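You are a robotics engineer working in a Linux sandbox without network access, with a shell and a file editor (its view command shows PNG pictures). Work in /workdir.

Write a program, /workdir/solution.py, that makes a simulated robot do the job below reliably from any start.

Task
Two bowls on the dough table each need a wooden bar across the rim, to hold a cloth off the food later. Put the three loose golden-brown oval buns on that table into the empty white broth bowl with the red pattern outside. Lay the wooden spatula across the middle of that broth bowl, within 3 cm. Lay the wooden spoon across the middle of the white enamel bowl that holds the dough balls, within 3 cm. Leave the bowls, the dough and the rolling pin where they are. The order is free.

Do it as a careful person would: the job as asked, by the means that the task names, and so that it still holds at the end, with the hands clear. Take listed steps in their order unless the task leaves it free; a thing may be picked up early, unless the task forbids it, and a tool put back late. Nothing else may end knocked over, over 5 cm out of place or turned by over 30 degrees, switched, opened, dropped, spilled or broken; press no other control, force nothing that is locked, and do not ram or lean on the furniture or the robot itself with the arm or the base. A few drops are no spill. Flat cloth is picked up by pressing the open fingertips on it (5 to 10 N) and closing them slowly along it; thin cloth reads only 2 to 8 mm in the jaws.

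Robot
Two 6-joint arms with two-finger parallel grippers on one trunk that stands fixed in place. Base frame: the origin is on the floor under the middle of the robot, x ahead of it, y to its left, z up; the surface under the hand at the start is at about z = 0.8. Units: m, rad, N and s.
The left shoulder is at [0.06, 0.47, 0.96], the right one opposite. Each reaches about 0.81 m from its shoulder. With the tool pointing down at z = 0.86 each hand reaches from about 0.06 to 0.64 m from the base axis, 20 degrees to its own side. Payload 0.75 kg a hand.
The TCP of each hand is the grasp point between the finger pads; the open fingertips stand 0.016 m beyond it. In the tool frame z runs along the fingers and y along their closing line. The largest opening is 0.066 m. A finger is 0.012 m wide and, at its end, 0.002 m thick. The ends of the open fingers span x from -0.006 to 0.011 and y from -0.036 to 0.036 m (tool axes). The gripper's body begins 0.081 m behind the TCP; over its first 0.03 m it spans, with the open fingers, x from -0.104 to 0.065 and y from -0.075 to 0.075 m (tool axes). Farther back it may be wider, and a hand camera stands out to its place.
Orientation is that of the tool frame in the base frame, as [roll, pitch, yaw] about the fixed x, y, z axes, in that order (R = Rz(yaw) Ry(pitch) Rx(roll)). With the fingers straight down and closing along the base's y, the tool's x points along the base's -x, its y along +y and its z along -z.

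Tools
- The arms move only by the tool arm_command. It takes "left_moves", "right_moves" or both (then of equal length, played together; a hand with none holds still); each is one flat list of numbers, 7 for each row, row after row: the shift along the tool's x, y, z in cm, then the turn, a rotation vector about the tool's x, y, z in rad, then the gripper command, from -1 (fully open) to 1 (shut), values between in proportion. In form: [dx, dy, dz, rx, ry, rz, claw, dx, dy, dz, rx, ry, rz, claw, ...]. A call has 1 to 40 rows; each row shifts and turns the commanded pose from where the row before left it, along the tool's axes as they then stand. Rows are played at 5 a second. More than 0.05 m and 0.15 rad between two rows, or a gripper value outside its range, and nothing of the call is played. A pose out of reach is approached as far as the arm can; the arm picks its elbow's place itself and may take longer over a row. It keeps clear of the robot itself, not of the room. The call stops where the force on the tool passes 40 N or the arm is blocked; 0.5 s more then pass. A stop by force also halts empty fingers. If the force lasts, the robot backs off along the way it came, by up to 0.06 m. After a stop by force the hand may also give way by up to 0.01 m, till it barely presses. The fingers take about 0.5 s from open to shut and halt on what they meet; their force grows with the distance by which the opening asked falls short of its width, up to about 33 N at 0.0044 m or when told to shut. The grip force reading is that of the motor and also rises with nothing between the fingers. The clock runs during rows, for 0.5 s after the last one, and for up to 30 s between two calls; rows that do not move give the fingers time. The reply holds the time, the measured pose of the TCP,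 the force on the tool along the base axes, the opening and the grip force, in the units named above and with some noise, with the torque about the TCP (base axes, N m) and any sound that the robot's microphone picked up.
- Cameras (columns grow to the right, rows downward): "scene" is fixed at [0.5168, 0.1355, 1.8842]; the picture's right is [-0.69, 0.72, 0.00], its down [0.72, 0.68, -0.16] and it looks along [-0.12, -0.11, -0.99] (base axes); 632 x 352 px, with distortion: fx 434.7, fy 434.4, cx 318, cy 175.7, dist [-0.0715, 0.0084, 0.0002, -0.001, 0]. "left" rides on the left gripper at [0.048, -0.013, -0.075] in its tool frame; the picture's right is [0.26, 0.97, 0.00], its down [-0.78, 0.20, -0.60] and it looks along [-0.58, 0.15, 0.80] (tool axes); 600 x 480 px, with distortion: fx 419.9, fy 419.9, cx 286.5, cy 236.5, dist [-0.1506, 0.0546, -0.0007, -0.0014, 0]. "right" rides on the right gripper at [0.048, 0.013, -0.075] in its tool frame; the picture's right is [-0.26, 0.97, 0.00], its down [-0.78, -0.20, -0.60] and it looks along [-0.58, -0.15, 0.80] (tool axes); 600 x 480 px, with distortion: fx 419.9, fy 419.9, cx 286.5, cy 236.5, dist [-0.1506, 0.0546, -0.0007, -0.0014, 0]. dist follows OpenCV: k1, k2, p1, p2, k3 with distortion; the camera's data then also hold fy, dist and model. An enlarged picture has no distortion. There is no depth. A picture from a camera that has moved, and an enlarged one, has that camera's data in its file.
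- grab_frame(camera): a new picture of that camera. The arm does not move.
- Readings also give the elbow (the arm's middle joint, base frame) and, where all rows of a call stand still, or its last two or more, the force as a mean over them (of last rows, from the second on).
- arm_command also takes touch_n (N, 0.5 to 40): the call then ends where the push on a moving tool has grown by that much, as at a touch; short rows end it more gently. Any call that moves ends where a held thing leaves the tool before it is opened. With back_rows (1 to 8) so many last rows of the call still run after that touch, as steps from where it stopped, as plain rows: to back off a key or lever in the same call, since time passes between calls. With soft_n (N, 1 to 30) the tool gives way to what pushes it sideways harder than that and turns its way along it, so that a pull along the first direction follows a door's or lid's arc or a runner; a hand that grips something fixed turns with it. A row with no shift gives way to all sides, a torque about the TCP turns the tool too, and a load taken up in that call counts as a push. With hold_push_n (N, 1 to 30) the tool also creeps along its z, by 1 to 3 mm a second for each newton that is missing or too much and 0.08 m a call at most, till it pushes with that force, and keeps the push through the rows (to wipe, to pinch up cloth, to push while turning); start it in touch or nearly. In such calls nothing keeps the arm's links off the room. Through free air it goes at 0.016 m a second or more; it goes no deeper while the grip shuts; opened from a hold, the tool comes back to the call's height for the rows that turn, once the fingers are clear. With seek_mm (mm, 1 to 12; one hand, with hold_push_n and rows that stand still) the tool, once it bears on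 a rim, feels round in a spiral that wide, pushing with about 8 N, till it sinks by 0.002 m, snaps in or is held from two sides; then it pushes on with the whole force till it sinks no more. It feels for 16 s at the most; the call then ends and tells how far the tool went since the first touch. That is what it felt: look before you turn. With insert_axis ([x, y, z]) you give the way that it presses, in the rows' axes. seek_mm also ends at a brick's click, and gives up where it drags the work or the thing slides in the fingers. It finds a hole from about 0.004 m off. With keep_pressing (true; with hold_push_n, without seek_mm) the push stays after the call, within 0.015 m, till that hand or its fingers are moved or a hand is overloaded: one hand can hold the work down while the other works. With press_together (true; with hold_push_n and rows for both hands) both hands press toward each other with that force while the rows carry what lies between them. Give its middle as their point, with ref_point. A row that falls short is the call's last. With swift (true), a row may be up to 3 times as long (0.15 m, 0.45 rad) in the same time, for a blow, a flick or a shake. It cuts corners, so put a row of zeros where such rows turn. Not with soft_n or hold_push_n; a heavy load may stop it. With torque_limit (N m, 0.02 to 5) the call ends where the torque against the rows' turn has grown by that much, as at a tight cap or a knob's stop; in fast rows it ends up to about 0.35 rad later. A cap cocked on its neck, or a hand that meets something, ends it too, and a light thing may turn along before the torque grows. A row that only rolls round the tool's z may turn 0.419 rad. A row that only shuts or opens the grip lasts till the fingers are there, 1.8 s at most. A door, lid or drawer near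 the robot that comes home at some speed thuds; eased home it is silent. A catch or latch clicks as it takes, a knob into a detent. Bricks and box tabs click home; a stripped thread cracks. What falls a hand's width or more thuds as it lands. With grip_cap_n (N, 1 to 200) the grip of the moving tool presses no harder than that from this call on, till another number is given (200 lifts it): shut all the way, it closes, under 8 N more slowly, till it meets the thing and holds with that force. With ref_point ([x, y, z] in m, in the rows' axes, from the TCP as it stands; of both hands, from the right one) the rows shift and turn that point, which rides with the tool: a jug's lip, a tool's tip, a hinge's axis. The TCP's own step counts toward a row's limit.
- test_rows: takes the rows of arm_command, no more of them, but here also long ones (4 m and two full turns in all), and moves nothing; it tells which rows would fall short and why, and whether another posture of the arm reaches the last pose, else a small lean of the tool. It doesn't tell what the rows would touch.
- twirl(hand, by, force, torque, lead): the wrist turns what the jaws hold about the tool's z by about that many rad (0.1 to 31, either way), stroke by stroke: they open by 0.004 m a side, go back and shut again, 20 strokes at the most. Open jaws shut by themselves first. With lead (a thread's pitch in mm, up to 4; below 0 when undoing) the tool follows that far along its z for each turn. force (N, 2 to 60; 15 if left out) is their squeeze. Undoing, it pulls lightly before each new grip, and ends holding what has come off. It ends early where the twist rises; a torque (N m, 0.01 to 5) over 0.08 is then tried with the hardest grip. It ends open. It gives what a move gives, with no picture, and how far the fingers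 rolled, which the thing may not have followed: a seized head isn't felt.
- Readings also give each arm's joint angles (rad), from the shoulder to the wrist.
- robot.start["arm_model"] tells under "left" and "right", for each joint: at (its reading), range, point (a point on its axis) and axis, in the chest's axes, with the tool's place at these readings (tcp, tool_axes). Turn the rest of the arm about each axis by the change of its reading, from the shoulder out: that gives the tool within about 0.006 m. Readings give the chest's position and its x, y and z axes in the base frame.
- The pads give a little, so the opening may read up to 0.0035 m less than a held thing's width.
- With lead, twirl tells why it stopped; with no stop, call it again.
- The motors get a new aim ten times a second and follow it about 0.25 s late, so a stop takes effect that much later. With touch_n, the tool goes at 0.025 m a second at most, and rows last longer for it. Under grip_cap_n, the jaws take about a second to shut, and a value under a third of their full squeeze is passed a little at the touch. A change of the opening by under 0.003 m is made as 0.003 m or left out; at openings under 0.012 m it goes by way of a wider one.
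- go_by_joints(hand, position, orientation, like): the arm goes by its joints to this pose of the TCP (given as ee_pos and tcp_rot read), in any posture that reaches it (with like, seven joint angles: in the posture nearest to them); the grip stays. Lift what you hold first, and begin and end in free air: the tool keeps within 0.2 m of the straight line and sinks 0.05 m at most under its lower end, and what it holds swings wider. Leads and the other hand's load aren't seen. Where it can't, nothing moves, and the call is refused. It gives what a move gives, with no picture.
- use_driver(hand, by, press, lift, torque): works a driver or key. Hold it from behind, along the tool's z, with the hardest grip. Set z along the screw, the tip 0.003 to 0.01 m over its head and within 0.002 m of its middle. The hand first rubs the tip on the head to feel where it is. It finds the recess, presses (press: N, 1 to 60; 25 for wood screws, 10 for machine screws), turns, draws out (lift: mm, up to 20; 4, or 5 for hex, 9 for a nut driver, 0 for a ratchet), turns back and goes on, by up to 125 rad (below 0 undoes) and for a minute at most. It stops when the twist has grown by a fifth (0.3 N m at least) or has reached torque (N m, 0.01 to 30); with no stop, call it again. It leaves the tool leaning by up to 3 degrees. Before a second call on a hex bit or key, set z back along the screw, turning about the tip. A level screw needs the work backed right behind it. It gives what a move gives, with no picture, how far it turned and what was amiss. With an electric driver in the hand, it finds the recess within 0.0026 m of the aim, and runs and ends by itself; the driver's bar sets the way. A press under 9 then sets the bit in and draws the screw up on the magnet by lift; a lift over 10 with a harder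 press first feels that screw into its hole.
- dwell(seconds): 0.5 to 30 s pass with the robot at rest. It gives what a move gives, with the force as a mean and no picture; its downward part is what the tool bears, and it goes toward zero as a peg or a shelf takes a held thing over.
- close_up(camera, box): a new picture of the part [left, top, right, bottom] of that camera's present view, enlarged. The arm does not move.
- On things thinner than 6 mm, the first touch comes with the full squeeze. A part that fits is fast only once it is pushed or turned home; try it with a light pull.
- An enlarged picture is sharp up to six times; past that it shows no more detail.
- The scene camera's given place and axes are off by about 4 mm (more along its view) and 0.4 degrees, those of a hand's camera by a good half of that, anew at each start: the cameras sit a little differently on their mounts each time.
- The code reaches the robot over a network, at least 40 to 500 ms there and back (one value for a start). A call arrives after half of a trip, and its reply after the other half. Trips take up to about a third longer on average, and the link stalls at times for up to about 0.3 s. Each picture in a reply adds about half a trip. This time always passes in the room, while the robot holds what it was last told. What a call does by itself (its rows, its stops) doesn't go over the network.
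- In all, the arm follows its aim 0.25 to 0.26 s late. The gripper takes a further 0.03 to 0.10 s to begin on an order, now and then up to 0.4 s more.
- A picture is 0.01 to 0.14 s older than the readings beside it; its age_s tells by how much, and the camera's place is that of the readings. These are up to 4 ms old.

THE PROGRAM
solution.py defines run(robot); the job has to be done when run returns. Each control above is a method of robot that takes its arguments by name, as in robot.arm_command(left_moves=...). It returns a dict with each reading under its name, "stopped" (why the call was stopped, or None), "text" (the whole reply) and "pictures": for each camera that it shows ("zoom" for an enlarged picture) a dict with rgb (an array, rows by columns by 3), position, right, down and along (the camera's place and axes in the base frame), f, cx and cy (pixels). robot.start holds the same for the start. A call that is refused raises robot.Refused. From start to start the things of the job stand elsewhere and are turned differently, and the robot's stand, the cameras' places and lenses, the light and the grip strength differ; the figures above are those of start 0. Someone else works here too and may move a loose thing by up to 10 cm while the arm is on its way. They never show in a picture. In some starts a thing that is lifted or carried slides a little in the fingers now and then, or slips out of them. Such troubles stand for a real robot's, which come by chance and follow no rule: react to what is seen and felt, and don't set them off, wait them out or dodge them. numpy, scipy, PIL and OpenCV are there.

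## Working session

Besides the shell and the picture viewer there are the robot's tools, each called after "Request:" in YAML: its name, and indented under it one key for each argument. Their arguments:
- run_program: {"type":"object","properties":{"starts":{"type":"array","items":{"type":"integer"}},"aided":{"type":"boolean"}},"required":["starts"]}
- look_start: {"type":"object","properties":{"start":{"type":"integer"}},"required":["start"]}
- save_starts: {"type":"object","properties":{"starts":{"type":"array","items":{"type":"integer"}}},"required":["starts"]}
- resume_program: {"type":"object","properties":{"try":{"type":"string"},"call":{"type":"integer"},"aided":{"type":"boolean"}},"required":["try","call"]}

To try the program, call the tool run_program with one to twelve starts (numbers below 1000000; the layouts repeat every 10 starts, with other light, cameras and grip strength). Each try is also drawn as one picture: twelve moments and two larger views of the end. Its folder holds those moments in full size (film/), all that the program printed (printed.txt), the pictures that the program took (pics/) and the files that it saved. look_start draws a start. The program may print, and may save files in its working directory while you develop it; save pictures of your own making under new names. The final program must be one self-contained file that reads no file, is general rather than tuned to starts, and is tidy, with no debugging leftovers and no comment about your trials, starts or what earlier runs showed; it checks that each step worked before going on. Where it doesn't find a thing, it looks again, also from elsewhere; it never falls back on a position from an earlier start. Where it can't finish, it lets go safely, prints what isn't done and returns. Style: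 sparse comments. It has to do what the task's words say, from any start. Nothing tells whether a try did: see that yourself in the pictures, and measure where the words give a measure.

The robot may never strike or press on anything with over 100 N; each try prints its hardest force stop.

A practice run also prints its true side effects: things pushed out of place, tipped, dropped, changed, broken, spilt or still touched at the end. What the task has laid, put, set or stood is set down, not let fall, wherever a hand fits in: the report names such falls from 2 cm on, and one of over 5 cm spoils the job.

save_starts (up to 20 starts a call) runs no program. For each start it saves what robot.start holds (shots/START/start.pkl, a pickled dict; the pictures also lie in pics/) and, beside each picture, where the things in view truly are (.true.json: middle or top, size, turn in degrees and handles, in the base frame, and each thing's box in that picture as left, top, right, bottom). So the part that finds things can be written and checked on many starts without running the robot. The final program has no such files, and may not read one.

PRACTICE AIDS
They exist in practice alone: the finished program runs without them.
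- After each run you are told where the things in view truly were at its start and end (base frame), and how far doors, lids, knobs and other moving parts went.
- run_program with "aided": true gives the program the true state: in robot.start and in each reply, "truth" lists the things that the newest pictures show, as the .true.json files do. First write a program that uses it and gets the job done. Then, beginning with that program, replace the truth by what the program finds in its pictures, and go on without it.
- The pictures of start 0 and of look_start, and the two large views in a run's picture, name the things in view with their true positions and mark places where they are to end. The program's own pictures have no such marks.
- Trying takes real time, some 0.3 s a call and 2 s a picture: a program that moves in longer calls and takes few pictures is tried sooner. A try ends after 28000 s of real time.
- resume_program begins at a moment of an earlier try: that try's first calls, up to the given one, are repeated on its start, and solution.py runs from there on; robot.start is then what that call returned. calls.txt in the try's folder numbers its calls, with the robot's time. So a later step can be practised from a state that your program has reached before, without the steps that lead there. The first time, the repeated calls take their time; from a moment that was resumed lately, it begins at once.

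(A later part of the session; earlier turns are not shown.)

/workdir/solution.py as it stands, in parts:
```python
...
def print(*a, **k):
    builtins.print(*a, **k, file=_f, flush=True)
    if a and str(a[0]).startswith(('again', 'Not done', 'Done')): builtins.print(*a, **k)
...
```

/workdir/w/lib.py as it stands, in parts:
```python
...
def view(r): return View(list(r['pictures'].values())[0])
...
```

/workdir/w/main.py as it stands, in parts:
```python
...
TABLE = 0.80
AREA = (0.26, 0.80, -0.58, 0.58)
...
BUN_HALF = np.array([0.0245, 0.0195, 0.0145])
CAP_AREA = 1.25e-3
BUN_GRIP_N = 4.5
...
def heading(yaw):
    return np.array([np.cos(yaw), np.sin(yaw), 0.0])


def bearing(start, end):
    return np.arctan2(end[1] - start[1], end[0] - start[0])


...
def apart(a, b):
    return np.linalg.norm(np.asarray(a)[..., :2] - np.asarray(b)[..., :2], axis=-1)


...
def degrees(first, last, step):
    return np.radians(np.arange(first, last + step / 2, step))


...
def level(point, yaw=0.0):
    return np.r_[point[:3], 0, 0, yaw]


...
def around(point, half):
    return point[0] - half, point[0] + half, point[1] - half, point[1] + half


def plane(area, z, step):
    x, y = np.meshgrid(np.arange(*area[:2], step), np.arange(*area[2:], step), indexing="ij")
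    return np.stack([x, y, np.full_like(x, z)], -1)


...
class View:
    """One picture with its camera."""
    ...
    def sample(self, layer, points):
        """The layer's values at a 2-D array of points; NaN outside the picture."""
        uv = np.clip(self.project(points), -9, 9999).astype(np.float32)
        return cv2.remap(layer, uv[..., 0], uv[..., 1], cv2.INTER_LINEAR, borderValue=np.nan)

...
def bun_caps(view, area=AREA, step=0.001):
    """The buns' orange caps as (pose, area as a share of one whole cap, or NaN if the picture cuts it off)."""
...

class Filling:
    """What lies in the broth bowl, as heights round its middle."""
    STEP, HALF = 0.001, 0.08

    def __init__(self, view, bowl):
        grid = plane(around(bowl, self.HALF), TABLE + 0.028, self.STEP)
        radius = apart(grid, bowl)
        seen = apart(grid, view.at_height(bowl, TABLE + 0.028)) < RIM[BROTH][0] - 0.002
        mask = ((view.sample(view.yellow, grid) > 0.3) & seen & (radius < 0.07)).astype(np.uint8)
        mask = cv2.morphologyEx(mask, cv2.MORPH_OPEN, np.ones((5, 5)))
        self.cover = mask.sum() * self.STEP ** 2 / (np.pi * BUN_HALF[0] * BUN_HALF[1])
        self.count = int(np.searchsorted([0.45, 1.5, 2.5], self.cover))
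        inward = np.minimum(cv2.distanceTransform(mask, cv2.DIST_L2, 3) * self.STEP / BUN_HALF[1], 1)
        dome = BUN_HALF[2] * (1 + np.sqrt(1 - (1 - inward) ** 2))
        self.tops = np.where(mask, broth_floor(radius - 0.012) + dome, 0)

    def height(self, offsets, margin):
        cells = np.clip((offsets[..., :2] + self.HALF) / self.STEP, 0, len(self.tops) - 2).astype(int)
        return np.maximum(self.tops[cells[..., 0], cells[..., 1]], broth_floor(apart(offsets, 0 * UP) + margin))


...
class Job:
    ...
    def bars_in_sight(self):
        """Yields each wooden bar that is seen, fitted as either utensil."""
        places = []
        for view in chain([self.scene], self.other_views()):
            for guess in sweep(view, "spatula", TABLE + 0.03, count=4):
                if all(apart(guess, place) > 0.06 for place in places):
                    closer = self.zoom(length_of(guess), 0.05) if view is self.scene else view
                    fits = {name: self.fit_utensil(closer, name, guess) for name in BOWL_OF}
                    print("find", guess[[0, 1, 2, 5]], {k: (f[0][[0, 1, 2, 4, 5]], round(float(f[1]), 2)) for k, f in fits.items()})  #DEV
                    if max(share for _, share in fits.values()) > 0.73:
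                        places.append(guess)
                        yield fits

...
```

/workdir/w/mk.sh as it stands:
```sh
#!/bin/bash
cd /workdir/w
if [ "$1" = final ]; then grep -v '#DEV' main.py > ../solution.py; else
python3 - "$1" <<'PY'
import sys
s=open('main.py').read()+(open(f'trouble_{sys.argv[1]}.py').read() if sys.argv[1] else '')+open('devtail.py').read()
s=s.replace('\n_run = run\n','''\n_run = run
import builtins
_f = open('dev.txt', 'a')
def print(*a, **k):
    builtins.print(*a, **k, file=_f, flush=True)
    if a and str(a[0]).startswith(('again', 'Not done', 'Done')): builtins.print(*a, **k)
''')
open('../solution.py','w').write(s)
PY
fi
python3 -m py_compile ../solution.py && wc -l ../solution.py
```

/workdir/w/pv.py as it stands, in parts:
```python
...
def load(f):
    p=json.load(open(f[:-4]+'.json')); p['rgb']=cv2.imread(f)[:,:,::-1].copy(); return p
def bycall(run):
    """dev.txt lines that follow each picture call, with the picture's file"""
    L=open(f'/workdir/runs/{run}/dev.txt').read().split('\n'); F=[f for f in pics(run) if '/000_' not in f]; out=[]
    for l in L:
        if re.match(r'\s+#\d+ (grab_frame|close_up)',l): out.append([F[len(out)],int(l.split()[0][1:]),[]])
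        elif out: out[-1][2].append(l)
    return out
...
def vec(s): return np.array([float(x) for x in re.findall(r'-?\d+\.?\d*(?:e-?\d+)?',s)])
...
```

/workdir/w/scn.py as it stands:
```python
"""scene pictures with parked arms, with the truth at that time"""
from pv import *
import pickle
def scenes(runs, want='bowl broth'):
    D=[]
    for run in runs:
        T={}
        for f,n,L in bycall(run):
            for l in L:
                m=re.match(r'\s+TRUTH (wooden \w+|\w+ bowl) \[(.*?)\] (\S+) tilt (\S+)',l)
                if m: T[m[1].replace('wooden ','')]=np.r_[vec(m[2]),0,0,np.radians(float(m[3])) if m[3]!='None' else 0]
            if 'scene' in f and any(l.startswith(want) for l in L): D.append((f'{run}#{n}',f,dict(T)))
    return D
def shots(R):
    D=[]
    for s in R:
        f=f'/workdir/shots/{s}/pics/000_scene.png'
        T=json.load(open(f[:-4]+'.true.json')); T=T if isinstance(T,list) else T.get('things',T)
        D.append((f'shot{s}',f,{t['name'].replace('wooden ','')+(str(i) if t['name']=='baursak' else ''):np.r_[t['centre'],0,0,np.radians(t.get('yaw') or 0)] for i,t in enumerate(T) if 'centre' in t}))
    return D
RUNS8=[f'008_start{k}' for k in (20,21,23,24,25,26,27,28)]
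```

View /tmp/a.png

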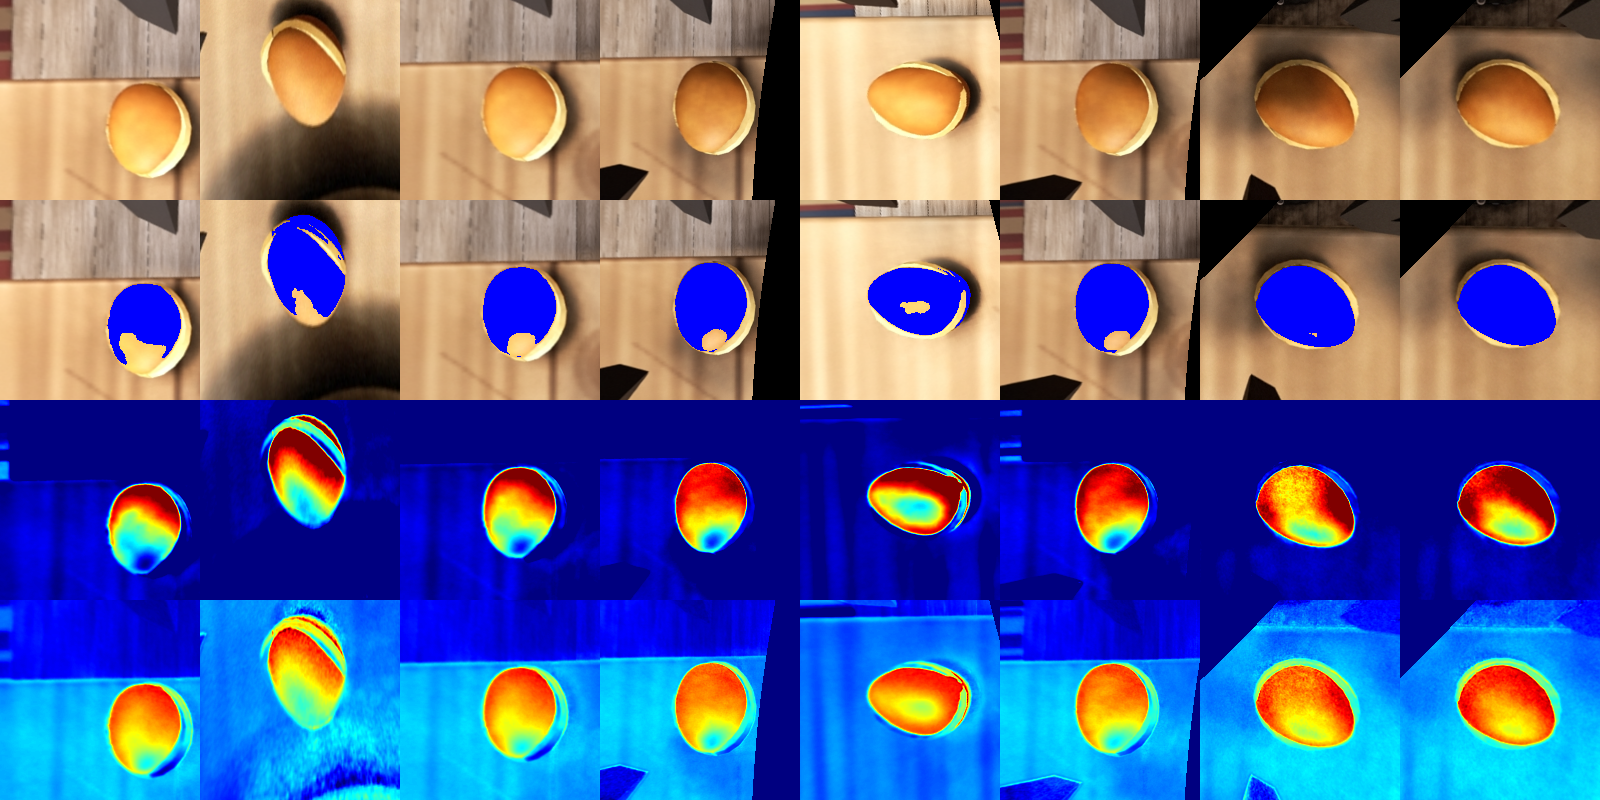

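```bash
cd /workdir/w && cat > t31.py <<'E'
from scn import *
import glob,os
from scipy.cluster.vq import kmeans2
from main import plane,TABLE,CAP_AREA,heading,bearing,level,AREA
def caps(view, area=AREA, step=0.001, thr=.42, hull=False, A=CAP_AREA):
    grid = plane(area, TABLE + 0.018, step)
    flat = view.sample(view.orange, grid)
    mask = (np.nan_to_num(flat) > thr).astype(np.uint8)
    mask = cv2.morphologyEx(mask, cv2.MORPH_OPEN, cv2.getStructuringElement(cv2.MORPH_ELLIPSE, (15, 15)))
    border = cv2.dilate(np.isnan(flat).astype(np.uint8), np.ones((5, 5)))
    count, labels = cv2.connectedComponents(mask)
    out = []
    for blob in (labels == k for k in range(1, count)):
        size = blob.sum() * step ** 2 / A
        if np.percentile(flat[blob], 80) < 0.55 or not 0.35 < size < 3.6: continue
        parts = int(size / 1.15 + 0.5) if size > 1.7 else 1
        cells=np.argwhere(blob)
        _, part_of = kmeans2(cells.astype(float), parts, minit="++", seed=0)
        for k in range(parts):
            c=cells[part_of==k]
            m=np.zeros_like(mask); m[tuple(c.T)]=1
            if hull: cv2.fillConvexPoly(m, cv2.convexHull(np.int32(c[:,::-1])),1)
            part=grid[m>0]
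            _, axes = np.linalg.eigh(np.cov(part[:, :2].T))
            ray = part.mean(0) - view.eye
            stretch = np.hypot(1, 0.6 * np.hypot(*ray[:2]) / ray[2])
            middle = part.mean(0) - 0.0085 * (stretch - 1) * heading(bearing(view.eye, part.mean(0)))
            pose = level(middle, np.arctan2(axes[1, 1], axes[0, 1]))
            out.append((pose, np.nan if border[blob].any() else len(part)*step**2/A * 2 / (1 + stretch)))
    return out
V=[(.42,False),(.42,True),(.35,True),(.3,True),(.25,True)]
D=pickle.load(open('sights.pkl','rb'))
views=[(M.View(load(d[2]),d[7]),d) for d in D]
for thr,h in V:
    S=[]
    for v,d in views:
        c=caps(v,M.around(d[6],.08),.0005,thr,h)
        S.append(min(c,key=lambda c:M.apart(c[0],d[3]))[1] if c else -1)
    S=np.array(S); print('hand',thr,h,np.nanpercentile(S,[0,2,10,50,90,98,100]),np.isnan(S).sum())
# scene zooms with truth
runs=sorted(os.path.basename(d) for p in ('010','012','013') for d in glob.glob(f'/workdir/runs/{p}_*'))
Z=[]
for run in runs:
    T=[]
    for f,n,L in bycall(run):
        for l in L:
            m=re.match(r'\s+TRUTH baursak \[(.*?)\] (\S+) tilt (\S+)',l)
            if m: T.append(np.r_[vec(m[1]),float(m[2])])
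            m=re.match(r'bun plan \[(.*?)\]',l)
            if m:
                b=vec(m[1]); t=min([t for t in T if t[2]<.816],key=lambda t:M.apart(t,b)); Z.append((run,n,M.View(load(f)),b,t))
for thr,h in V:
    E=[]
    for run,n,v,b,t in Z:
        c=caps(v,M.around(b,.06),.001,thr,h); p,s=min(c,key=lambda c:M.apart(c[0],b))
        E.append((abs((np.degrees(p[5])-t[3]+90)%180-90),s))
    E=np.array(E); print('zoom',thr,h,np.percentile(E[:,0],[50,90,95,100]),np.nanpercentile(E[:,1],[0,10,50,90,100]))
SH=[(n,M.View(load(f)),T) for n,f,T in shots(list(range(20))+list(range(100,120)))]
for thr,h in V:
    miss=false=0;E=[]
    for n,v,T in SH:
        B=[t for k,t in T.items() if k.startswith('baursak')]
        c=caps(v,AREA,.001,thr,h)
        for t in B:
            q=[p for p,s in c if M.apart(p,t)<.03]
            if not q: miss+=1
            else: E.append(abs((np.degrees(q[0][5]-t[5])+90)%180-90))
        f=[p[:2] for p,s in c if all(M.apart(p,t)>.03 for t in B)]
        false+=len(f)
        if f: print('   ',n,f)
    print('scene',thr,h,miss,false,np.percentile(E,[50,90,95,100]))
E
python3 t31.py
```

```text
hand 0.42 False [0.6565 0.8361 0.9045 1.0182 1.0716 1.1251 1.1532] 0
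hand 0.42 True [0.6874 0.8892 0.9277 1.0348 1.0858 1.1426 1.183 ] 0
hand 0.35 True [0.7857 0.9201 0.9605 1.0474 1.1125 1.1653 1.1929] 0
hand 0.3 True [0.9154 0.9419 0.9817 1.0673 1.1345 1.2121 1.3334] 0
hand 0.25 True [0.9548 0.9623 1.0041 1.0955 1.1793 1.2977 1.3955] 1
zoom 0.42 False [ 4.9951  7.2417  8.2587 54.2267] [0.8174 1.0526 1.0748 1.0975 1.108 ]
zoom 0.42 True [ 5.0518  7.3424  8.4371 39.4914] [0.8645 1.0776 1.0957 1.1204 1.1327]
zoom 0.35 True [ 4.7828  7.3161  7.9779 27.437 ] [0.9484 1.0902 1.1124 1.1317 1.1446]
zoom 0.3 True [ 4.657   8.0641  8.6859 15.7626] [1.0108 1.1084 1.1256 1.1475 1.1722]
zoom 0.25 True [ 5.3094  8.475   8.99   11.546 ] [1.0451 1.1226 1.1465 1.1731 1.2716]
scene 0.42 False 0 0 [ 6.6796 14.419  17.4254 79.7002]
scene 0.42 True 0 0 [ 6.9632 13.8823 17.2242 71.4502]
scene 0.35 True 0 0 [ 6.9035 14.3289 16.9844 70.894 ]
scene 0.3 True 0 0 [ 7.6995 15.5654 17.9433 85.5356]
scene 0.25 True 0 0 [ 7.4942 16.1538 19.4597 76.3841]
```

```bash
cd /workdir/w && python3 - <<'E'
src=open('t31.py').read().split("V=[(.42")[0]
exec(src)
D=pickle.load(open('sights.pkl','rb'))
views=[(M.View(load(d[2]),d[7]),d) for d in D]
for thr,h,A in [(.42,False,1.25e-3),(.42,True,1.27e-3),(.35,True,1.285e-3),(.32,True,1.3e-3),(.3,True,1.31e-3),(.28,True,1.325e-3)]:
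    P=[];S=[]
    for v,d in views:
        c=caps(v,M.around(d[6],.08),.0005,thr,h,A)
        p,s=min(c,key=lambda c:M.apart(c[0],d[3])); S.append(s)
        P.append(v.eye+(p[:3]-v.eye)/np.sqrt(np.nan_to_num(s,nan=1)))
    E=[(M.apart(P[i],P[i+1])*1000,D[i][0],D[i][1]) for i in range(len(D)-1) if D[i][0]==D[i+1][0] and D[i+1][1]-D[i][1]<5]
    E.sort()
    print(thr,h,np.nanpercentile(S,[0,2,10,50,90,98,100]),np.percentile([e[0] for e in E],[50,90,100]),[(round(e[0]),)+e[1:] for e in E[-3:]])
    print('    z',np.percentile([p[2] for p in P],[0,5,50,95,100]), [(D[i][0],D[i][1]) for i in np.argsort(S)[-3:]])
E
```

```text
0.42 False [0.6565 0.8361 0.9045 1.0182 1.0716 1.1251 1.1532] [ 2.0015  3.4658 17.2902] [(5, '012_start59', 132), (6, '013_start207', 95), (17, '013_start206', 97)]
    z [0.7862 0.8098 0.8193 0.8236 0.8287] [('010_start39', 91), ('012_start52', 99), ('012_start52', 97)]
0.42 True [0.6766 0.8752 0.9131 1.0185 1.0687 1.1246 1.1644] [ 1.9098  3.056  17.199 ] [(4, '013_start208', 11), (4, '010_start23', 54), (17, '013_start206', 97)]
    z [0.7887 0.8119 0.8191 0.8234 0.8283] [('010_start39', 91), ('012_start52', 97), ('012_start52', 99)]
0.35 True [0.7643 0.895  0.9343 1.0189 1.0821 1.1336 1.1604] [ 1.9519  3.311  15.1433] [(5, '013_start209', 99), (10, '013_start206', 97), (15, '013_start207', 95)]
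    z [0.7985 0.8135 0.8194 0.8237 0.8283] [('010_start39', 91), ('012_start52', 97), ('012_start52', 99)]
0.32 True [0.866  0.8948 0.9372 1.0178 1.0839 1.1487 1.2405] [ 1.9982  3.3686 15.7112] [(4, '013_start205', 92), (7, '013_start209', 99), (16, '013_start207', 95)]
    z [0.8079 0.8134 0.8193 0.8237 0.8277] [('012_start52', 99), ('013_start209', 101), ('013_start209', 99)]
0.3 True [0.8734 0.8988 0.9367 1.0185 1.0825 1.1566 1.2723] [ 2.0384  3.535  16.003 ] [(7, '013_start209', 99), (11, '010_start39', 89), (16, '013_start207', 95)]
    z [0.8085 0.8135 0.8192 0.8239 0.8282] [('013_start209', 101), ('013_start209', 99), ('010_start39', 89)]
0.28 True [0.8774 0.8965 0.9326 1.0148 1.0878 1.2038 1.3015] [ 2.0523  3.5129 16.7789] [(7, '013_start209', 99), (8, '010_start39', 89), (17, '013_start207', 95)]
    z [0.8088 0.8133 0.8189 0.8244 0.8291] [('013_start209', 99), ('010_start39', 89), ('010_start23', 11)]
```

```bash
cd /workdir/w && python3 - <<'E'
import re,glob,numpy as np
from pv import vec
R=[]
for d in sorted(glob.glob('/workdir/runs/01[023]_*')):
    T={}
    for l in open(d+'/dev.txt'):
        m=re.match(r'\s+TRUTH wooden (\w+) \[(.*?)\] (\S+)',l)
        if m: T[m[1]]=vec(m[2])
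        m=re.match(r"find \[(.*?)\] \{'spatula': \(array\(\[(.*?)\]\), (\S+)\), 'spoon': \(array\(\[(.*?)\]\), (\S+)\)",l)
        if m:
            g=vec(m[1]);a=vec(m[2]);b=vec(m[4]);sa=float(m[3]);sb=float(m[5])
            kind=[k for k,p in (('spatula',a),('spoon',b)) if k in T and np.linalg.norm(T[k][:2]-p[:2])<.035]
            R.append((kind[0] if kind else 'false',sa,sb,d[-12:],g,a))
for k in ('spatula','spoon'):
    x=sorted((r[1] if k=='spatula' else r[2],r[3]) for r in R if r[0]==k); print(k,len(x),x[:12])
for r in R:
    if r[0]=='false': print(r)
E
```

```text
spatula 57 [(0.76, '013_start208'), (0.78, '013_start208'), (0.78, '013_start208'), (0.83, '013_start205'), (0.83, '013_start205'), (0.84, '013_start201'), (0.84, '013_start201'), (0.85, '013_start200'), (0.86, '013_start200'), (0.86, '013_start203'), (0.86, '013_start203'), (0.87, '013_start204')]
spoon 57 [(0.97, '013_start200'), (0.97, '013_start200'), (0.97, '013_start200'), (0.97, '013_start200'), (0.97, '013_start200'), (0.97, '013_start201'), (0.97, '013_start201'), (0.97, '013_start201'), (0.97, '013_start202'), (0.97, '013_start202'), (0.97, '013_start202'), (0.97, '013_start204')]
('false', 0.65, 0.69, '013_start204', array([ 0.644 , -0.112 ,  0.83  ,  0.0873]), array([ 0.6424, -0.11  ,  0.8687, -0.1893,  0.0806]))
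('false', 0.6, 0.69, '013_start205', array([ 0.599 , -0.019 ,  0.83  ,  0.3054]), array([ 0.6044, -0.0228,  0.871 , -0.2025,  0.2677]))
('false', 0.68, 0.67, '013_start206', array([ 0.614 , -0.094 ,  0.83  ,  0.1309]), array([ 0.5999, -0.0927,  0.8687, -0.1957,  0.1376]))
('false', 0.64, 0.64, '013_start209', array([ 0.671 , -0.052 ,  0.83  ,  0.3054]), array([ 0.6508, -0.0473,  0.8686, -0.2025,  0.3521]))
```

```bash
cd /workdir/w && cp main.py main_v13.py && python3 - <<'E'
s=open('main.py').read()
old=s[s.index("    for blob in (labels == k for k in range(1, count)):"):s.index("class Filling:")]
new='''    for blob in (labels == k for k in range(1, count)):
        cells = np.argwhere(blob)
        size = len(cells) * step ** 2 / CAP_AREA
        if np.percentile(flat[blob], 80) < 0.55 or not 0.35 < size < 3.6:
            continue
        parts = int(size / 1.15 + 0.5) if size > 1.7 else 1
        _, part_of = kmeans2(cells.astype(float), parts, minit="++", seed=0)
        for part in np.unique(part_of):
            hull = cv2.convexHull(np.int32(cells[part_of == part, ::-1]))  # closes over the gloss
            cap = grid[cv2.fillConvexPoly(np.zeros_like(mask), hull, 1) > 0]
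            _, axes = np.linalg.eigh(np.cov(cap[:, :2].T))
            ray = cap.mean(0) - view.eye
            stretch = np.hypot(1, 0.6 * np.hypot(*ray[:2]) / ray[2])  # of the dome's far half, seen at a slant
            middle = cap.mean(0) - 0.0085 * (stretch - 1) * heading(bearing(view.eye, cap.mean(0)))
            share = len(cap) * step ** 2 / CAP_AREA * 2 / (1 + stretch)
            caps.append((level(middle, np.arctan2(axes[1, 1], axes[0, 1])), np.nan if border[blob].any() else share))
    return caps


'''
s=s.replace(old,new).replace("CAP_AREA = 1.25e-3","CAP_AREA = 1.27e-3")
old='''                    if max(share for _, share in fits.values()) > 0.73:
'''
new='''                    over_food = any(apart(guess, bowl) < 0.03 for bowl in self.bowls.values())
                    if max(share for _, share in fits.values()) > (0.62 if over_food else 0.73):
'''
assert old in s
s=s.replace(old,new)
open('main.py','w').write(s)
E
python3 - <<'E'
import sys; sys.path.insert(0,'/workdir/w')
from scn import *
D=pickle.load(open('sights.pkl','rb'))
P=[];S=[]
for d in D:
    v=M.View(load(d[2]),d[7])
    p,s=min(M.bun_caps(v,M.around(d[6],.08),.0005),key=lambda c:M.apart(c[0],d[3])); S.append(s)
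    P.append(v.eye+(p[:3]-v.eye)/np.sqrt(np.nan_to_num(s,nan=1)))
print(np.nanpercentile(S,[0,2,10,50,90,98,100]), np.percentile([M.apart(p,d[3])*1000 for p,d in zip(P,D)],[50,90,100]))
miss=false=0
for n,f,T in shots(list(range(20))+list(range(100,120))):
    v=M.View(load(f)); B=[t for k,t in T.items() if k.startswith('baursak')]; c=M.bun_caps(v)
    miss+=sum(all(M.apart(p,t)>.03 for p,_ in c) for t in B); false+=sum(all(M.apart(p,t)>.03 for t in B) for p,_ in c)
print(miss,false)
E
./mk.sh final; python3 -m pyflakes ../solution.py 2>&1 | head; awk 'length>120{print FILENAME": "FNR": "length}' ../solution.py; grep -n -i -E "truth|DEV|open\(|start [0-9]|trial" ../solution.py; grep -n "print" ../solution.py; grep -n "#" ../solution.py
```

```text
[0.6766 0.8752 0.9131 1.0185 1.0687 1.1246 1.1644] [0.1033 0.3978 5.8866]
0 0
809 ../solution.py
python3.13: No module named pyflakes
796:                print("again:", why)
805:        print("Not done: " + ", ".join(left) if left else "Done.")
19:RIM = {BROTH: (0.0785, 0.873), ENAMEL: (0.107, 0.870)}  # radius, height
21:HALF_WIDTH_MM = {  # along the utensil, from the handle's end to the head
29:GRASP = 0.028  # from a utensil's middle toward its head
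30:HEAD_INWARD = {"spatula": 0.007, "spoon": 0.003}  # the rim bears the head, not the neck
35:CONTENTS = 0.835  # about the top of what lies in a bowl
40:EASY_REACH, FULL_REACH = 0.555, 0.59  # shoulder to wrist
41:SLACK = 0.02  # lost in the joints when they turn from lowering to lifting
52:# Geometry
166:# Seeing
295:            hull = cv2.convexHull(np.int32(cells[part_of == part, ::-1]))  # closes over the gloss
299:            stretch = np.hypot(1, 0.6 * np.hypot(*ray[:2]) / ray[2])  # of the dome's far half, seen at a slant
327:# Moving
335:        self.least_width = 0.0  # of what it holds
407:        for _ in range(0 if self.lowering else 4):  # the joints' slack goes first
452:# The job
513:    # Buns
560:        spot = hand.place + 0.04 * heading(bearing(hand.place, self.bowls[BROTH]))  # away from the table's edge
650:    # Utensils
668:                        for half_length in (HALF_LENGTH, HALF_LENGTH - 0.02))  # a tilted one looks shorter
778:    # The whole
```

```bash
cd /workdir && python3 - <<'E'
import ast,re,collections
s=open('solution.py').read(); t=ast.parse(s)
words=collections.Counter(re.findall(r'[A-Za-z_]\w*',s))
for n in ast.walk(t):
    if isinstance(n,(ast.FunctionDef,ast.ClassDef)) and words[n.name]<2: print('unused def',n.name)
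    if isinstance(n,(ast.Import,ast.ImportFrom)):
        for a in n.names:
            if words[a.asname or a.name]<2: print('unused import',a.name)
    if isinstance(n,ast.FunctionDef):
        st={x.id for x in ast.walk(n) if isinstance(x,ast.Name) and isinstance(x.ctx,ast.Store)}|{a.arg for a in n.args.args}
        ld={x.id for x in ast.walk(n) if isinstance(x,ast.Name) and isinstance(x.ctx,ast.Load)}
        for k in st-ld-{'_','self'}: print('unused local',n.name,k)
for n in t.body:
    if isinstance(n,ast.Assign):
        for x in ast.walk(n.targets[0]):
            if isinstance(x,ast.Name) and words[x.id]<2: print('unused const',x.id)
E
md5sum solution.py
```

```text
0b6f80665b69433a377682bb7fe7be87  solution.py
```

Request:
run_program:
  starts: [310,311,312,313,314,315,316,317,318,319,327,338]
  aided: false

```text
start 310: the program ran to its end; ended at 226 s after 210 calls; force stops 0; side effects: none; picture: runs/014_start310/film.png
truly, at the start (base frame, m): baursak middle [0.321, 0.209, 0.814], turned -10.0 degrees; broth bowl middle [0.5, 0.16, 0.836], turned 90.0 degrees; baursak middle [0.366, 0.0, 0.814], turned -35.0 degrees; baursak middle [0.373, 0.066, 0.814], turned 1.0 degrees; wooden spoon middle [0.444, -0.303, 0.808], turned 180.0 degrees; enamel bowl middle [0.53, -0.06, 0.835], turned 90.0 degrees; wooden spatula middle [0.412, 0.32, 0.806], turned -180.0 degrees; chilled dough ball middle [0.487, -0.085, 0.821], turned 90.0 degrees; chilled dough ball middle [0.53, -0.025, 0.82], turned 90.0 degrees; rolling pin middle [0.625, 0.24, 0.824], turned -90.0 degrees; chilled dough ball middle [0.573, -0.085, 0.822], turned 90.0 degrees
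truly, at the end (base frame, m): baursak middle [0.512, 0.146, 0.822], turned 8.0 degrees; broth bowl middle [0.5, 0.16, 0.836], turned 90.0 degrees; baursak middle [0.508, 0.188, 0.83], turned -85.0 degrees; baursak middle [0.476, 0.167, 0.824], turned 79.0 degrees; wooden spoon middle [0.535, -0.059, 0.878], turned -164.0 degrees; enamel bowl middle [0.53, -0.06, 0.835], turned 90.0 degrees; wooden spatula middle [0.506, 0.158, 0.877], turned -180.0 degrees
truly, parts that move: dough roller crank turns from 0 (shut) to 360 (open) degrees: -0 at the start, -0 to -0 on the way, -0 at the end; wafer iron switch turns from -12 (shut) to 12 (open) degrees: -12 at the start, -12 to -12 on the way, -12 at the end
Done.

start 311: the program ran to its end; ended at 237 s after 206 calls; force stops 0; side effects: none; picture: runs/014_start311/film.png
truly, at the start (base frame, m): baursak middle [0.349, 0.148, 0.814], turned 155.0 degrees; broth bowl middle [0.519, 0.222, 0.836], turned 170.0 degrees; baursak middle [0.422, -0.046, 0.814], turned -31.0 degrees; baursak middle [0.381, 0.065, 0.814], turned -121.0 degrees; wooden spoon middle [0.442, -0.259, 0.808], turned -180.0 degrees; enamel bowl middle [0.58, -0.06, 0.835], turned 90.0 degrees; wooden spatula middle [0.438, 0.415, 0.806], turned -180.0 degrees; chilled dough ball middle [0.537, -0.085, 0.821], turned 90.0 degrees; chilled dough ball middle [0.58, -0.025, 0.82], turned 90.0 degrees; chilled dough ball middle [0.623, -0.085, 0.822], turned 90.0 degrees
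truly, at the end (base frame, m): baursak middle [0.526, 0.206, 0.822], turned 137.0 degrees; broth bowl middle [0.519, 0.222, 0.836], turned 169.0 degrees; baursak middle [0.542, 0.239, 0.834], turned 45.0 degrees; baursak middle [0.5, 0.242, 0.827], turned -34.0 degrees; wooden spoon middle [0.584, -0.057, 0.878], turned -162.0 degrees; enamel bowl middle [0.58, -0.06, 0.835], turned 90.0 degrees; wooden spatula middle [0.524, 0.218, 0.877], turned -180.0 degrees
truly, parts that move: wafer iron switch turns from -12 (shut) to 12 (open) degrees: -12 at the start, -12 to -12 on the way, -12 at the end; dough roller crank turns from 0 (shut) to 360 (open) degrees: -0 at the start, -0 to -0 on the way, -0 at the end
Done.

start 312: the program ran to its end; ended at 260 s after 204 calls; force stops 0; side effects: none; picture: runs/014_start312/film.png
truly, at the start (base frame, m): baursak middle [0.335, 0.154, 0.814], turned 95.0 degrees; broth bowl middle [0.493, 0.142, 0.836], turned 179.0 degrees; baursak middle [0.312, -0.144, 0.814], turned 69.0 degrees; baursak middle [0.338, 0.057, 0.814], turned 4.0 degrees; wooden spoon middle [0.45, -0.353, 0.808], turned 180.0 degrees; enamel bowl middle [0.53, -0.06, 0.835], turned 90.0 degrees; wooden spatula middle [0.422, 0.313, 0.806], turned -180.0 degrees; chilled dough ball middle [0.487, -0.085, 0.821], turned 90.0 degrees; chilled dough ball middle [0.53, -0.025, 0.82], turned 90.0 degrees; rolling pin middle [0.625, 0.24, 0.824], turned -90.0 degrees; chilled dough ball middle [0.573, -0.085, 0.822], turned 90.0 degrees
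truly, at the end (base frame, m): baursak middle [0.507, 0.133, 0.822], turned 91.0 degrees; broth bowl middle [0.491, 0.14, 0.836], turned 174.0 degrees; baursak middle [0.469, 0.125, 0.826], turned -171.0 degrees; baursak middle [0.477, 0.162, 0.826], turned -6.0 degrees; wooden spoon middle [0.532, -0.06, 0.878], turned -165.0 degrees; enamel bowl middle [0.53, -0.06, 0.835], turned 90.0 degrees; wooden spatula middle [0.494, 0.138, 0.877], turned 174.0 degrees
truly, parts that move: rusk mill crank turns from 0 (shut) to 360 (open) degrees: 0 at the start, 0 to 0 on the way, 0 at the end; dough roller crank turns from 0 (shut) to 360 (open) degrees: -0 at the start, -0 to -0 on the way, -0 at the end; wafer iron switch turns from -12 (shut) to 12 (open) degrees: -12 at the start, -12 to -12 on the way, -12 at the end
Done.

start 313: the program ran to its end; ended at 244 s after 206 calls; force stops 0; side effects: none; picture: runs/014_start313/film.png
truly, at the start (base frame, m): baursak middle [0.389, 0.261, 0.814], turned 155.0 degrees; broth bowl middle [0.54, 0.21, 0.836], turned 7.0 degrees; baursak middle [0.355, 0.03, 0.814], turned 6.0 degrees; baursak middle [0.403, 0.139, 0.814], turned 35.0 degrees; wooden spoon middle [0.45, -0.283, 0.808], turned 180.0 degrees; enamel bowl middle [0.58, -0.01, 0.835], turned 90.0 degrees; wooden spatula middle [0.486, 0.455, 0.806], turned -180.0 degrees; chilled dough ball middle [0.537, -0.035, 0.821], turned 90.0 degrees; chilled dough ball middle [0.58, 0.025, 0.82], turned 90.0 degrees; chilled dough ball middle [0.623, -0.035, 0.822], turned 90.0 degrees
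truly, at the end (base frame, m): baursak middle [0.541, 0.203, 0.822], turned 145.0 degrees; broth bowl middle [0.539, 0.21, 0.836], turned 6.0 degrees; baursak middle [0.557, 0.233, 0.835], turned 62.0 degrees; baursak middle [0.511, 0.224, 0.836], turned -16.0 degrees; wooden spoon middle [0.59, -0.004, 0.878], turned -149.0 degrees; enamel bowl middle [0.58, -0.01, 0.835], turned 90.0 degrees; wooden spatula middle [0.546, 0.207, 0.877], turned 174.0 degrees
truly, parts that move: rusk mill crank turns from 0 (shut) to 360 (open) degrees: 0 at the start, 0 to 0 on the way, 0 at the end; wafer iron switch turns from -12 (shut) to 12 (open) degrees: -12 at the start, -12 to -12 on the way, -12 at the end; dough roller crank turns from 0 (shut) to 360 (open) degrees: -0 at the start, -0 to -0 on the way, -0 at the end
again: the handle is not where it was
Done.

start 314: the program ran to its end; ended at 233 s after 202 calls; force stops 0; side effects: none; picture: runs/014_start314/film.png
truly, at the start (base frame, m): baursak middle [0.405, 0.182, 0.814], turned -14.0 degrees; broth bowl middle [0.55, 0.11, 0.836], turned 90.0 degrees; baursak middle [0.34, 0.049, 0.814], turned 90.0 degrees; baursak middle [0.357, 0.115, 0.814], turned -172.0 degrees; wooden spoon middle [0.587, -0.39, 0.808], turned -180.0 degrees; enamel bowl middle [0.58, -0.11, 0.835], turned 90.0 degrees; wooden spatula middle [0.47, 0.311, 0.806], turned -180.0 degrees; chilled dough ball middle [0.537, -0.135, 0.821], turned 90.0 degrees; chilled dough ball middle [0.58, -0.075, 0.82], turned 90.0 degrees; chilled dough ball middle [0.623, -0.135, 0.822], turned 90.0 degrees
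truly, at the end (base frame, m): baursak middle [0.555, 0.092, 0.823], turned -61.0 degrees; broth bowl middle [0.543, 0.111, 0.836], turned 84.0 degrees; baursak middle [0.556, 0.131, 0.827], turned 146.0 degrees; baursak middle [0.521, 0.117, 0.822], turned 84.0 degrees; wooden spoon middle [0.598, -0.11, 0.878], turned -176.0 degrees; enamel bowl middle [0.58, -0.11, 0.835], turned 90.0 degrees; wooden spatula middle [0.546, 0.108, 0.877], turned 177.0 degrees
truly, parts that move: rusk mill crank turns from 0 (shut) to 360 (open) degrees: 0 at the start, 0 to 0 on the way, 0 at the end; wafer iron switch turns from -12 (shut) to 12 (open) degrees: -12 at the start, -12 to -12 on the way, -12 at the end; wafer iron lid turns from 0 (shut) to 100 (open) degrees: -0 at the start, -0 to -0 on the way, -0 at the end; dough roller crank turns from 0 (shut) to 360 (open) degrees: -0 at the start, -0 to -0 on the way, -0 at the end
Done.

start 315: the program ran to its end; ended at 361 s after 258 calls; force stops 1, the hardest at 40 N; side effects: none; picture: runs/014_start315/film.png
truly, at the start (base frame, m): baursak middle [0.328, 0.182, 0.814], turned -44.0 degrees; broth bowl middle [0.499, 0.172, 0.836], turned -175.0 degrees; baursak middle [0.325, -0.095, 0.814], turned -96.0 degrees; baursak middle [0.351, 0.102, 0.814], turned -27.0 degrees; wooden spoon middle [0.438, -0.248, 0.808], turned -180.0 degrees; enamel bowl middle [0.53, -0.06, 0.835], turned 90.0 degrees; wooden spatula middle [0.44, 0.332, 0.806], turned -180.0 degrees; chilled dough ball middle [0.487, -0.085, 0.821], turned 90.0 degrees; chilled dough ball middle [0.53, -0.025, 0.82], turned 90.0 degrees; chilled dough ball middle [0.573, -0.085, 0.822], turned 90.0 degrees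; rolling pin middle [0.625, 0.24, 0.824], turned -90.0 degrees
truly, at the end (base frame, m): baursak middle [0.517, 0.169, 0.823], turned -23.0 degrees; broth bowl middle [0.499, 0.172, 0.836], turned -175.0 degrees; baursak middle [0.485, 0.15, 0.832], turned -122.0 degrees; baursak middle [0.475, 0.185, 0.826], turned -36.0 degrees; wooden spoon middle [0.535, -0.057, 0.878], turned -174.0 degrees; enamel bowl middle [0.53, -0.06, 0.835], turned 90.0 degrees; wooden spatula middle [0.506, 0.171, 0.877], turned -167.0 degrees
truly, parts that move: rusk mill crank turns from 0 (shut) to 360 (open) degrees: 0 at the start, 0 to 0 on the way, 0 at the end; wafer iron switch turns from -12 (shut) to 12 (open) degrees: -12 at the start, -12 to -12 on the way, -12 at the end; dough roller crank turns from 0 (shut) to 360 (open) degrees: -0 at the start, -0 to -0 on the way, -0 at the end
again: the handle is not where it was
again: the arm was stopped: stopped in row 1 (left hand): the force on the tool passed its limit at 40 N (the readings are from after the stop); the commanded pose is now the measured one
Done.

start 316: the program ran to its end; ended at 296 s after 249 calls; force stops 0; side effects: none; picture: runs/014_start316/film.png
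truly, at the start (base frame, m): baursak middle [0.323, 0.166, 0.814], turned -169.0 degrees; broth bowl middle [0.5, 0.11, 0.836], turned 90.0 degrees; baursak middle [0.311, -0.054, 0.814], turned 3.0 degrees; baursak middle [0.347, 0.04, 0.814], turned -88.0 degrees; wooden spoon middle [0.412, -0.298, 0.808], turned 180.0 degrees; enamel bowl middle [0.53, -0.11, 0.835], turned 90.0 degrees; wooden spatula middle [0.42, 0.316, 0.806], turned -180.0 degrees; chilled dough ball middle [0.487, -0.135, 0.821], turned 90.0 degrees; chilled dough ball middle [0.53, -0.075, 0.82], turned 90.0 degrees; chilled dough ball middle [0.573, -0.135, 0.822], turned 90.0 degrees; rolling pin middle [0.625, 0.19, 0.824], turned -90.0 degrees; lump of dough middle [0.646, -0.293, 0.821]
truly, at the end (base frame, m): baursak middle [0.514, 0.1, 0.822], turned 161.0 degrees; broth bowl middle [0.5, 0.11, 0.836], turned 90.0 degrees; baursak middle [0.475, 0.097, 0.831], turned -32.0 degrees; baursak middle [0.484, 0.132, 0.826], turned -56.0 degrees; wooden spoon middle [0.537, -0.109, 0.878], turned -173.0 degrees; enamel bowl middle [0.53, -0.11, 0.835], turned 90.0 degrees; wooden spatula middle [0.507, 0.105, 0.877], turned 174.0 degrees
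truly, parts that move: rusk mill crank turns from 0 (shut) to 360 (open) degrees: 0 at the start, 0 to 0 on the way, 0 at the end; wafer iron switch turns from -12 (shut) to 12 (open) degrees: -12 at the start, -12 to -12 on the way, -12 at the end
again: the handle is not where it was
again: the spoon is not in sight
Done.

start 317: the program ran to its end; ended at 271 s after 219 calls; force stops 0; side effects: none; picture: runs/014_start317/film.png
truly, at the start (base frame, m): baursak middle [0.369, 0.216, 0.814], turned -79.0 degrees; broth bowl middle [0.542, 0.209, 0.836], turned 180.0 degrees; baursak middle [0.417, -0.049, 0.814], turned -139.0 degrees; baursak middle [0.392, 0.141, 0.814], turned 166.0 degrees; wooden spoon middle [0.445, -0.211, 0.808], turned -180.0 degrees; enamel bowl middle [0.58, -0.01, 0.835], turned 90.0 degrees; wooden spatula middle [0.435, 0.413, 0.806], turned -180.0 degrees; chilled dough ball middle [0.537, -0.035, 0.821], turned 90.0 degrees; rolling pin middle [0.675, 0.29, 0.824], turned -90.0 degrees; chilled dough ball middle [0.58, 0.025, 0.82], turned 90.0 degrees; chilled dough ball middle [0.623, -0.035, 0.822], turned 90.0 degrees; rusk middle [0.71, 0.552, 0.813], turned 0.0 degrees; rusk middle [0.685, 0.595, 0.813], turned -120.0 degrees; saucer middle [0.71, 0.58, 0.809], turned -90.0 degrees
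truly, at the end (base frame, m): baursak middle [0.556, 0.201, 0.823], turned -51.0 degrees; broth bowl middle [0.539, 0.211, 0.836], turned 179.0 degrees; baursak middle [0.518, 0.196, 0.824], turned -68.0 degrees; baursak middle [0.526, 0.235, 0.825], turned 171.0 degrees; wooden spoon middle [0.583, -0.007, 0.878], turned -148.0 degrees; enamel bowl middle [0.58, -0.01, 0.835], turned 90.0 degrees; wooden spatula middle [0.546, 0.211, 0.877], turned -179.0 degrees
truly, parts that move: rusk mill crank turns from 0 (shut) to 360 (open) degrees: 0 at the start, 0 to 0 on the way, 0 at the end; wafer iron switch turns from -12 (shut) to 12 (open) degrees: -12 at the start, -12 to -12 on the way, -12 at the end; dough roller crank turns from 0 (shut) to 360 (open) degrees: -0 at the start, -0 to -0 on the way, -0 at the end
again: it slipped out of the fingers
Done.

start 318: the program ran to its end; ended at 333 s after 236 calls; force stops 0; side effects: none; picture: runs/014_start318/film.png
truly, at the start (base frame, m): baursak middle [0.35, 0.146, 0.814], turned 5.0 degrees; broth bowl middle [0.55, 0.21, 0.836], turned 90.0 degrees; baursak middle [0.43, -0.014, 0.814], turned -85.0 degrees; baursak middle [0.427, 0.255, 0.814], turned 84.0 degrees; wooden spoon middle [0.48, -0.307, 0.808], turned 180.0 degrees; enamel bowl middle [0.58, -0.01, 0.835], turned 90.0 degrees; wooden spatula middle [0.444, 0.331, 0.806], turned -180.0 degrees; chilled dough ball middle [0.537, -0.035, 0.821], turned 90.0 degrees; chilled dough ball middle [0.58, 0.025, 0.82], turned 90.0 degrees; chilled dough ball middle [0.623, -0.035, 0.822], turned 90.0 degrees
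truly, at the end (base frame, m): baursak middle [0.526, 0.221, 0.825], turned 24.0 degrees; broth bowl middle [0.55, 0.21, 0.836], turned 90.0 degrees; baursak middle [0.54, 0.189, 0.831], turned -75.0 degrees; baursak middle [0.568, 0.21, 0.822], turned 89.0 degrees; wooden spoon middle [0.585, -0.009, 0.878], turned -155.0 degrees; enamel bowl middle [0.58, -0.01, 0.835], turned 90.0 degrees; wooden spatula middle [0.557, 0.205, 0.877], turned 165.0 degrees
truly, parts that move: rusk mill crank turns from 0 (shut) to 360 (open) degrees: 0 at the start, 0 to 0 on the way, 0 at the end; wafer iron switch turns from -12 (shut) to 12 (open) degrees: -12 at the start, -12 to -12 on the way, -12 at the end; dough roller crank turns from 0 (shut) to 360 (open) degrees: -0 at the start, -0 to -0 on the way, -0 at the end
again: the handle is not where it was
again: it slipped out of the fingers
Done.

start 319: the program ran to its end; ended at 290 s after 230 calls; force stops 0; side effects: none; picture: runs/014_start319/film.png
truly, at the start (base frame, m): baursak middle [0.411, 0.176, 0.814], turned 42.0 degrees; broth bowl middle [0.55, 0.16, 0.836], turned 90.0 degrees; baursak middle [0.416, -0.1, 0.814], turned -54.0 degrees; baursak middle [0.403, 0.086, 0.814], turned 151.0 degrees; wooden spoon middle [0.475, -0.229, 0.808], turned 180.0 degrees; enamel bowl middle [0.58, -0.06, 0.835], turned 90.0 degrees; wooden spatula middle [0.46, 0.407, 0.806], turned -180.0 degrees; chilled dough ball middle [0.537, -0.085, 0.821], turned 90.0 degrees; chilled dough ball middle [0.58, -0.025, 0.82], turned 90.0 degrees; chilled dough ball middle [0.623, -0.085, 0.822], turned 90.0 degrees; rolling pin middle [0.675, 0.24, 0.824], turned -90.0 degrees
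truly, at the end (base frame, m): baursak middle [0.552, 0.144, 0.823], turned -7.0 degrees; broth bowl middle [0.541, 0.16, 0.836], turned 91.0 degrees; baursak middle [0.553, 0.18, 0.83], turned -19.0 degrees; baursak middle [0.518, 0.172, 0.825], turned 136.0 degrees; wooden spoon middle [0.583, -0.056, 0.878], turned -163.0 degrees; enamel bowl middle [0.58, -0.06, 0.835], turned 90.0 degrees; wooden spatula middle [0.551, 0.154, 0.877], turned -177.0 degrees
truly, parts that move: rusk mill crank turns from 0 (shut) to 360 (open) degrees: 0 at the start, 0 to 0 on the way, 0 at the end; wafer iron switch turns from -12 (shut) to 12 (open) degrees: -12 at the start, -12 to -12 on the way, -12 at the end; dough roller crank turns from 0 (shut) to 360 (open) degrees: -0 at the start, -0 to -0 on the way, -0 at the end
again: it slipped out of the fingers
Done.

start 327: the program ran to its end; ended at 243 s after 204 calls; force stops 0; side effects: none; picture: runs/014_start327/film.png
truly, at the start (base frame, m): baursak middle [0.369, 0.216, 0.814], turned -79.0 degrees; broth bowl middle [0.542, 0.209, 0.836], turned 180.0 degrees; baursak middle [0.417, -0.049, 0.814], turned -139.0 degrees; baursak middle [0.392, 0.141, 0.814], turned 166.0 degrees; wooden spoon middle [0.445, -0.211, 0.808], turned 180.0 degrees; enamel bowl middle [0.58, -0.01, 0.835], turned 90.0 degrees; wooden spatula middle [0.435, 0.413, 0.806], turned -180.0 degrees; chilled dough ball middle [0.537, -0.035, 0.821], turned 90.0 degrees; chilled dough ball middle [0.58, 0.025, 0.82], turned 90.0 degrees; chilled dough ball middle [0.623, -0.035, 0.822], turned 90.0 degrees
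truly, at the end (base frame, m): baursak middle [0.559, 0.206, 0.822], turned -10.0 degrees; broth bowl middle [0.542, 0.209, 0.836], turned 180.0 degrees; baursak middle [0.521, 0.193, 0.824], turned -67.0 degrees; baursak middle [0.526, 0.233, 0.826], turned 158.0 degrees; wooden spoon middle [0.581, -0.007, 0.878], turned -148.0 degrees; enamel bowl middle [0.58, -0.01, 0.835], turned 90.0 degrees; wooden spatula middle [0.548, 0.208, 0.877], turned 176.0 degrees
truly, parts that move: rusk mill crank turns from 0 (shut) to 360 (open) degrees: 0 at the start, 0 to 0 on the way, 0 at the end; wafer iron switch turns from -12 (shut) to 12 (open) degrees: -12 at the start, -12 to -12 on the way, -12 at the end; dough roller crank turns from 0 (shut) to 360 (open) degrees: -0 at the start, -0 to -0 on the way, -0 at the end
Done.

start 338: the program ran to its end; ended at 228 s after 209 calls; force stops 0; side effects: none; picture: runs/014_start338/film.png
truly, at the start (base frame, m): baursak middle [0.35, 0.146, 0.814], turned 5.0 degrees; broth bowl middle [0.55, 0.21, 0.836], turned 90.0 degrees; baursak middle [0.43, -0.014, 0.814], turned -85.0 degrees; baursak middle [0.427, 0.255, 0.814], turned 84.0 degrees; wooden spoon middle [0.48, -0.307, 0.808], turned 180.0 degrees; enamel bowl middle [0.58, -0.01, 0.835], turned 90.0 degrees; wooden spatula middle [0.444, 0.331, 0.806], turned -180.0 degrees; chilled dough ball middle [0.537, -0.035, 0.821], turned 90.0 degrees; chilled dough ball middle [0.58, 0.025, 0.82], turned 90.0 degrees; chilled dough ball middle [0.623, -0.035, 0.822], turned 90.0 degrees; rolling pin middle [0.675, 0.29, 0.824], turned -90.0 degrees
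truly, at the end (base frame, m): baursak middle [0.526, 0.218, 0.825], turned -37.0 degrees; broth bowl middle [0.55, 0.21, 0.836], turned 90.0 degrees; baursak middle [0.555, 0.243, 0.835], turned -165.0 degrees; baursak middle [0.566, 0.208, 0.822], turned 96.0 degrees; wooden spoon middle [0.582, -0.005, 0.878], turned -159.0 degrees; enamel bowl middle [0.58, -0.01, 0.835], turned 90.0 degrees; wooden spatula middle [0.556, 0.208, 0.877], turned -180.0 degrees
truly, parts that move: rusk mill crank turns from 0 (shut) to 360 (open) degrees: 0 at the start, 0 to 0 on the way, 0 at the end; wafer iron switch turns from -12 (shut) to 12 (open) degrees: -12 at the start, -12 to -12 on the way, -12 at the end; dough roller crank turns from 0 (shut) to 360 (open) degrees: -0 at the start, -0 to -0 on the way, -0 at the end
Done.
```

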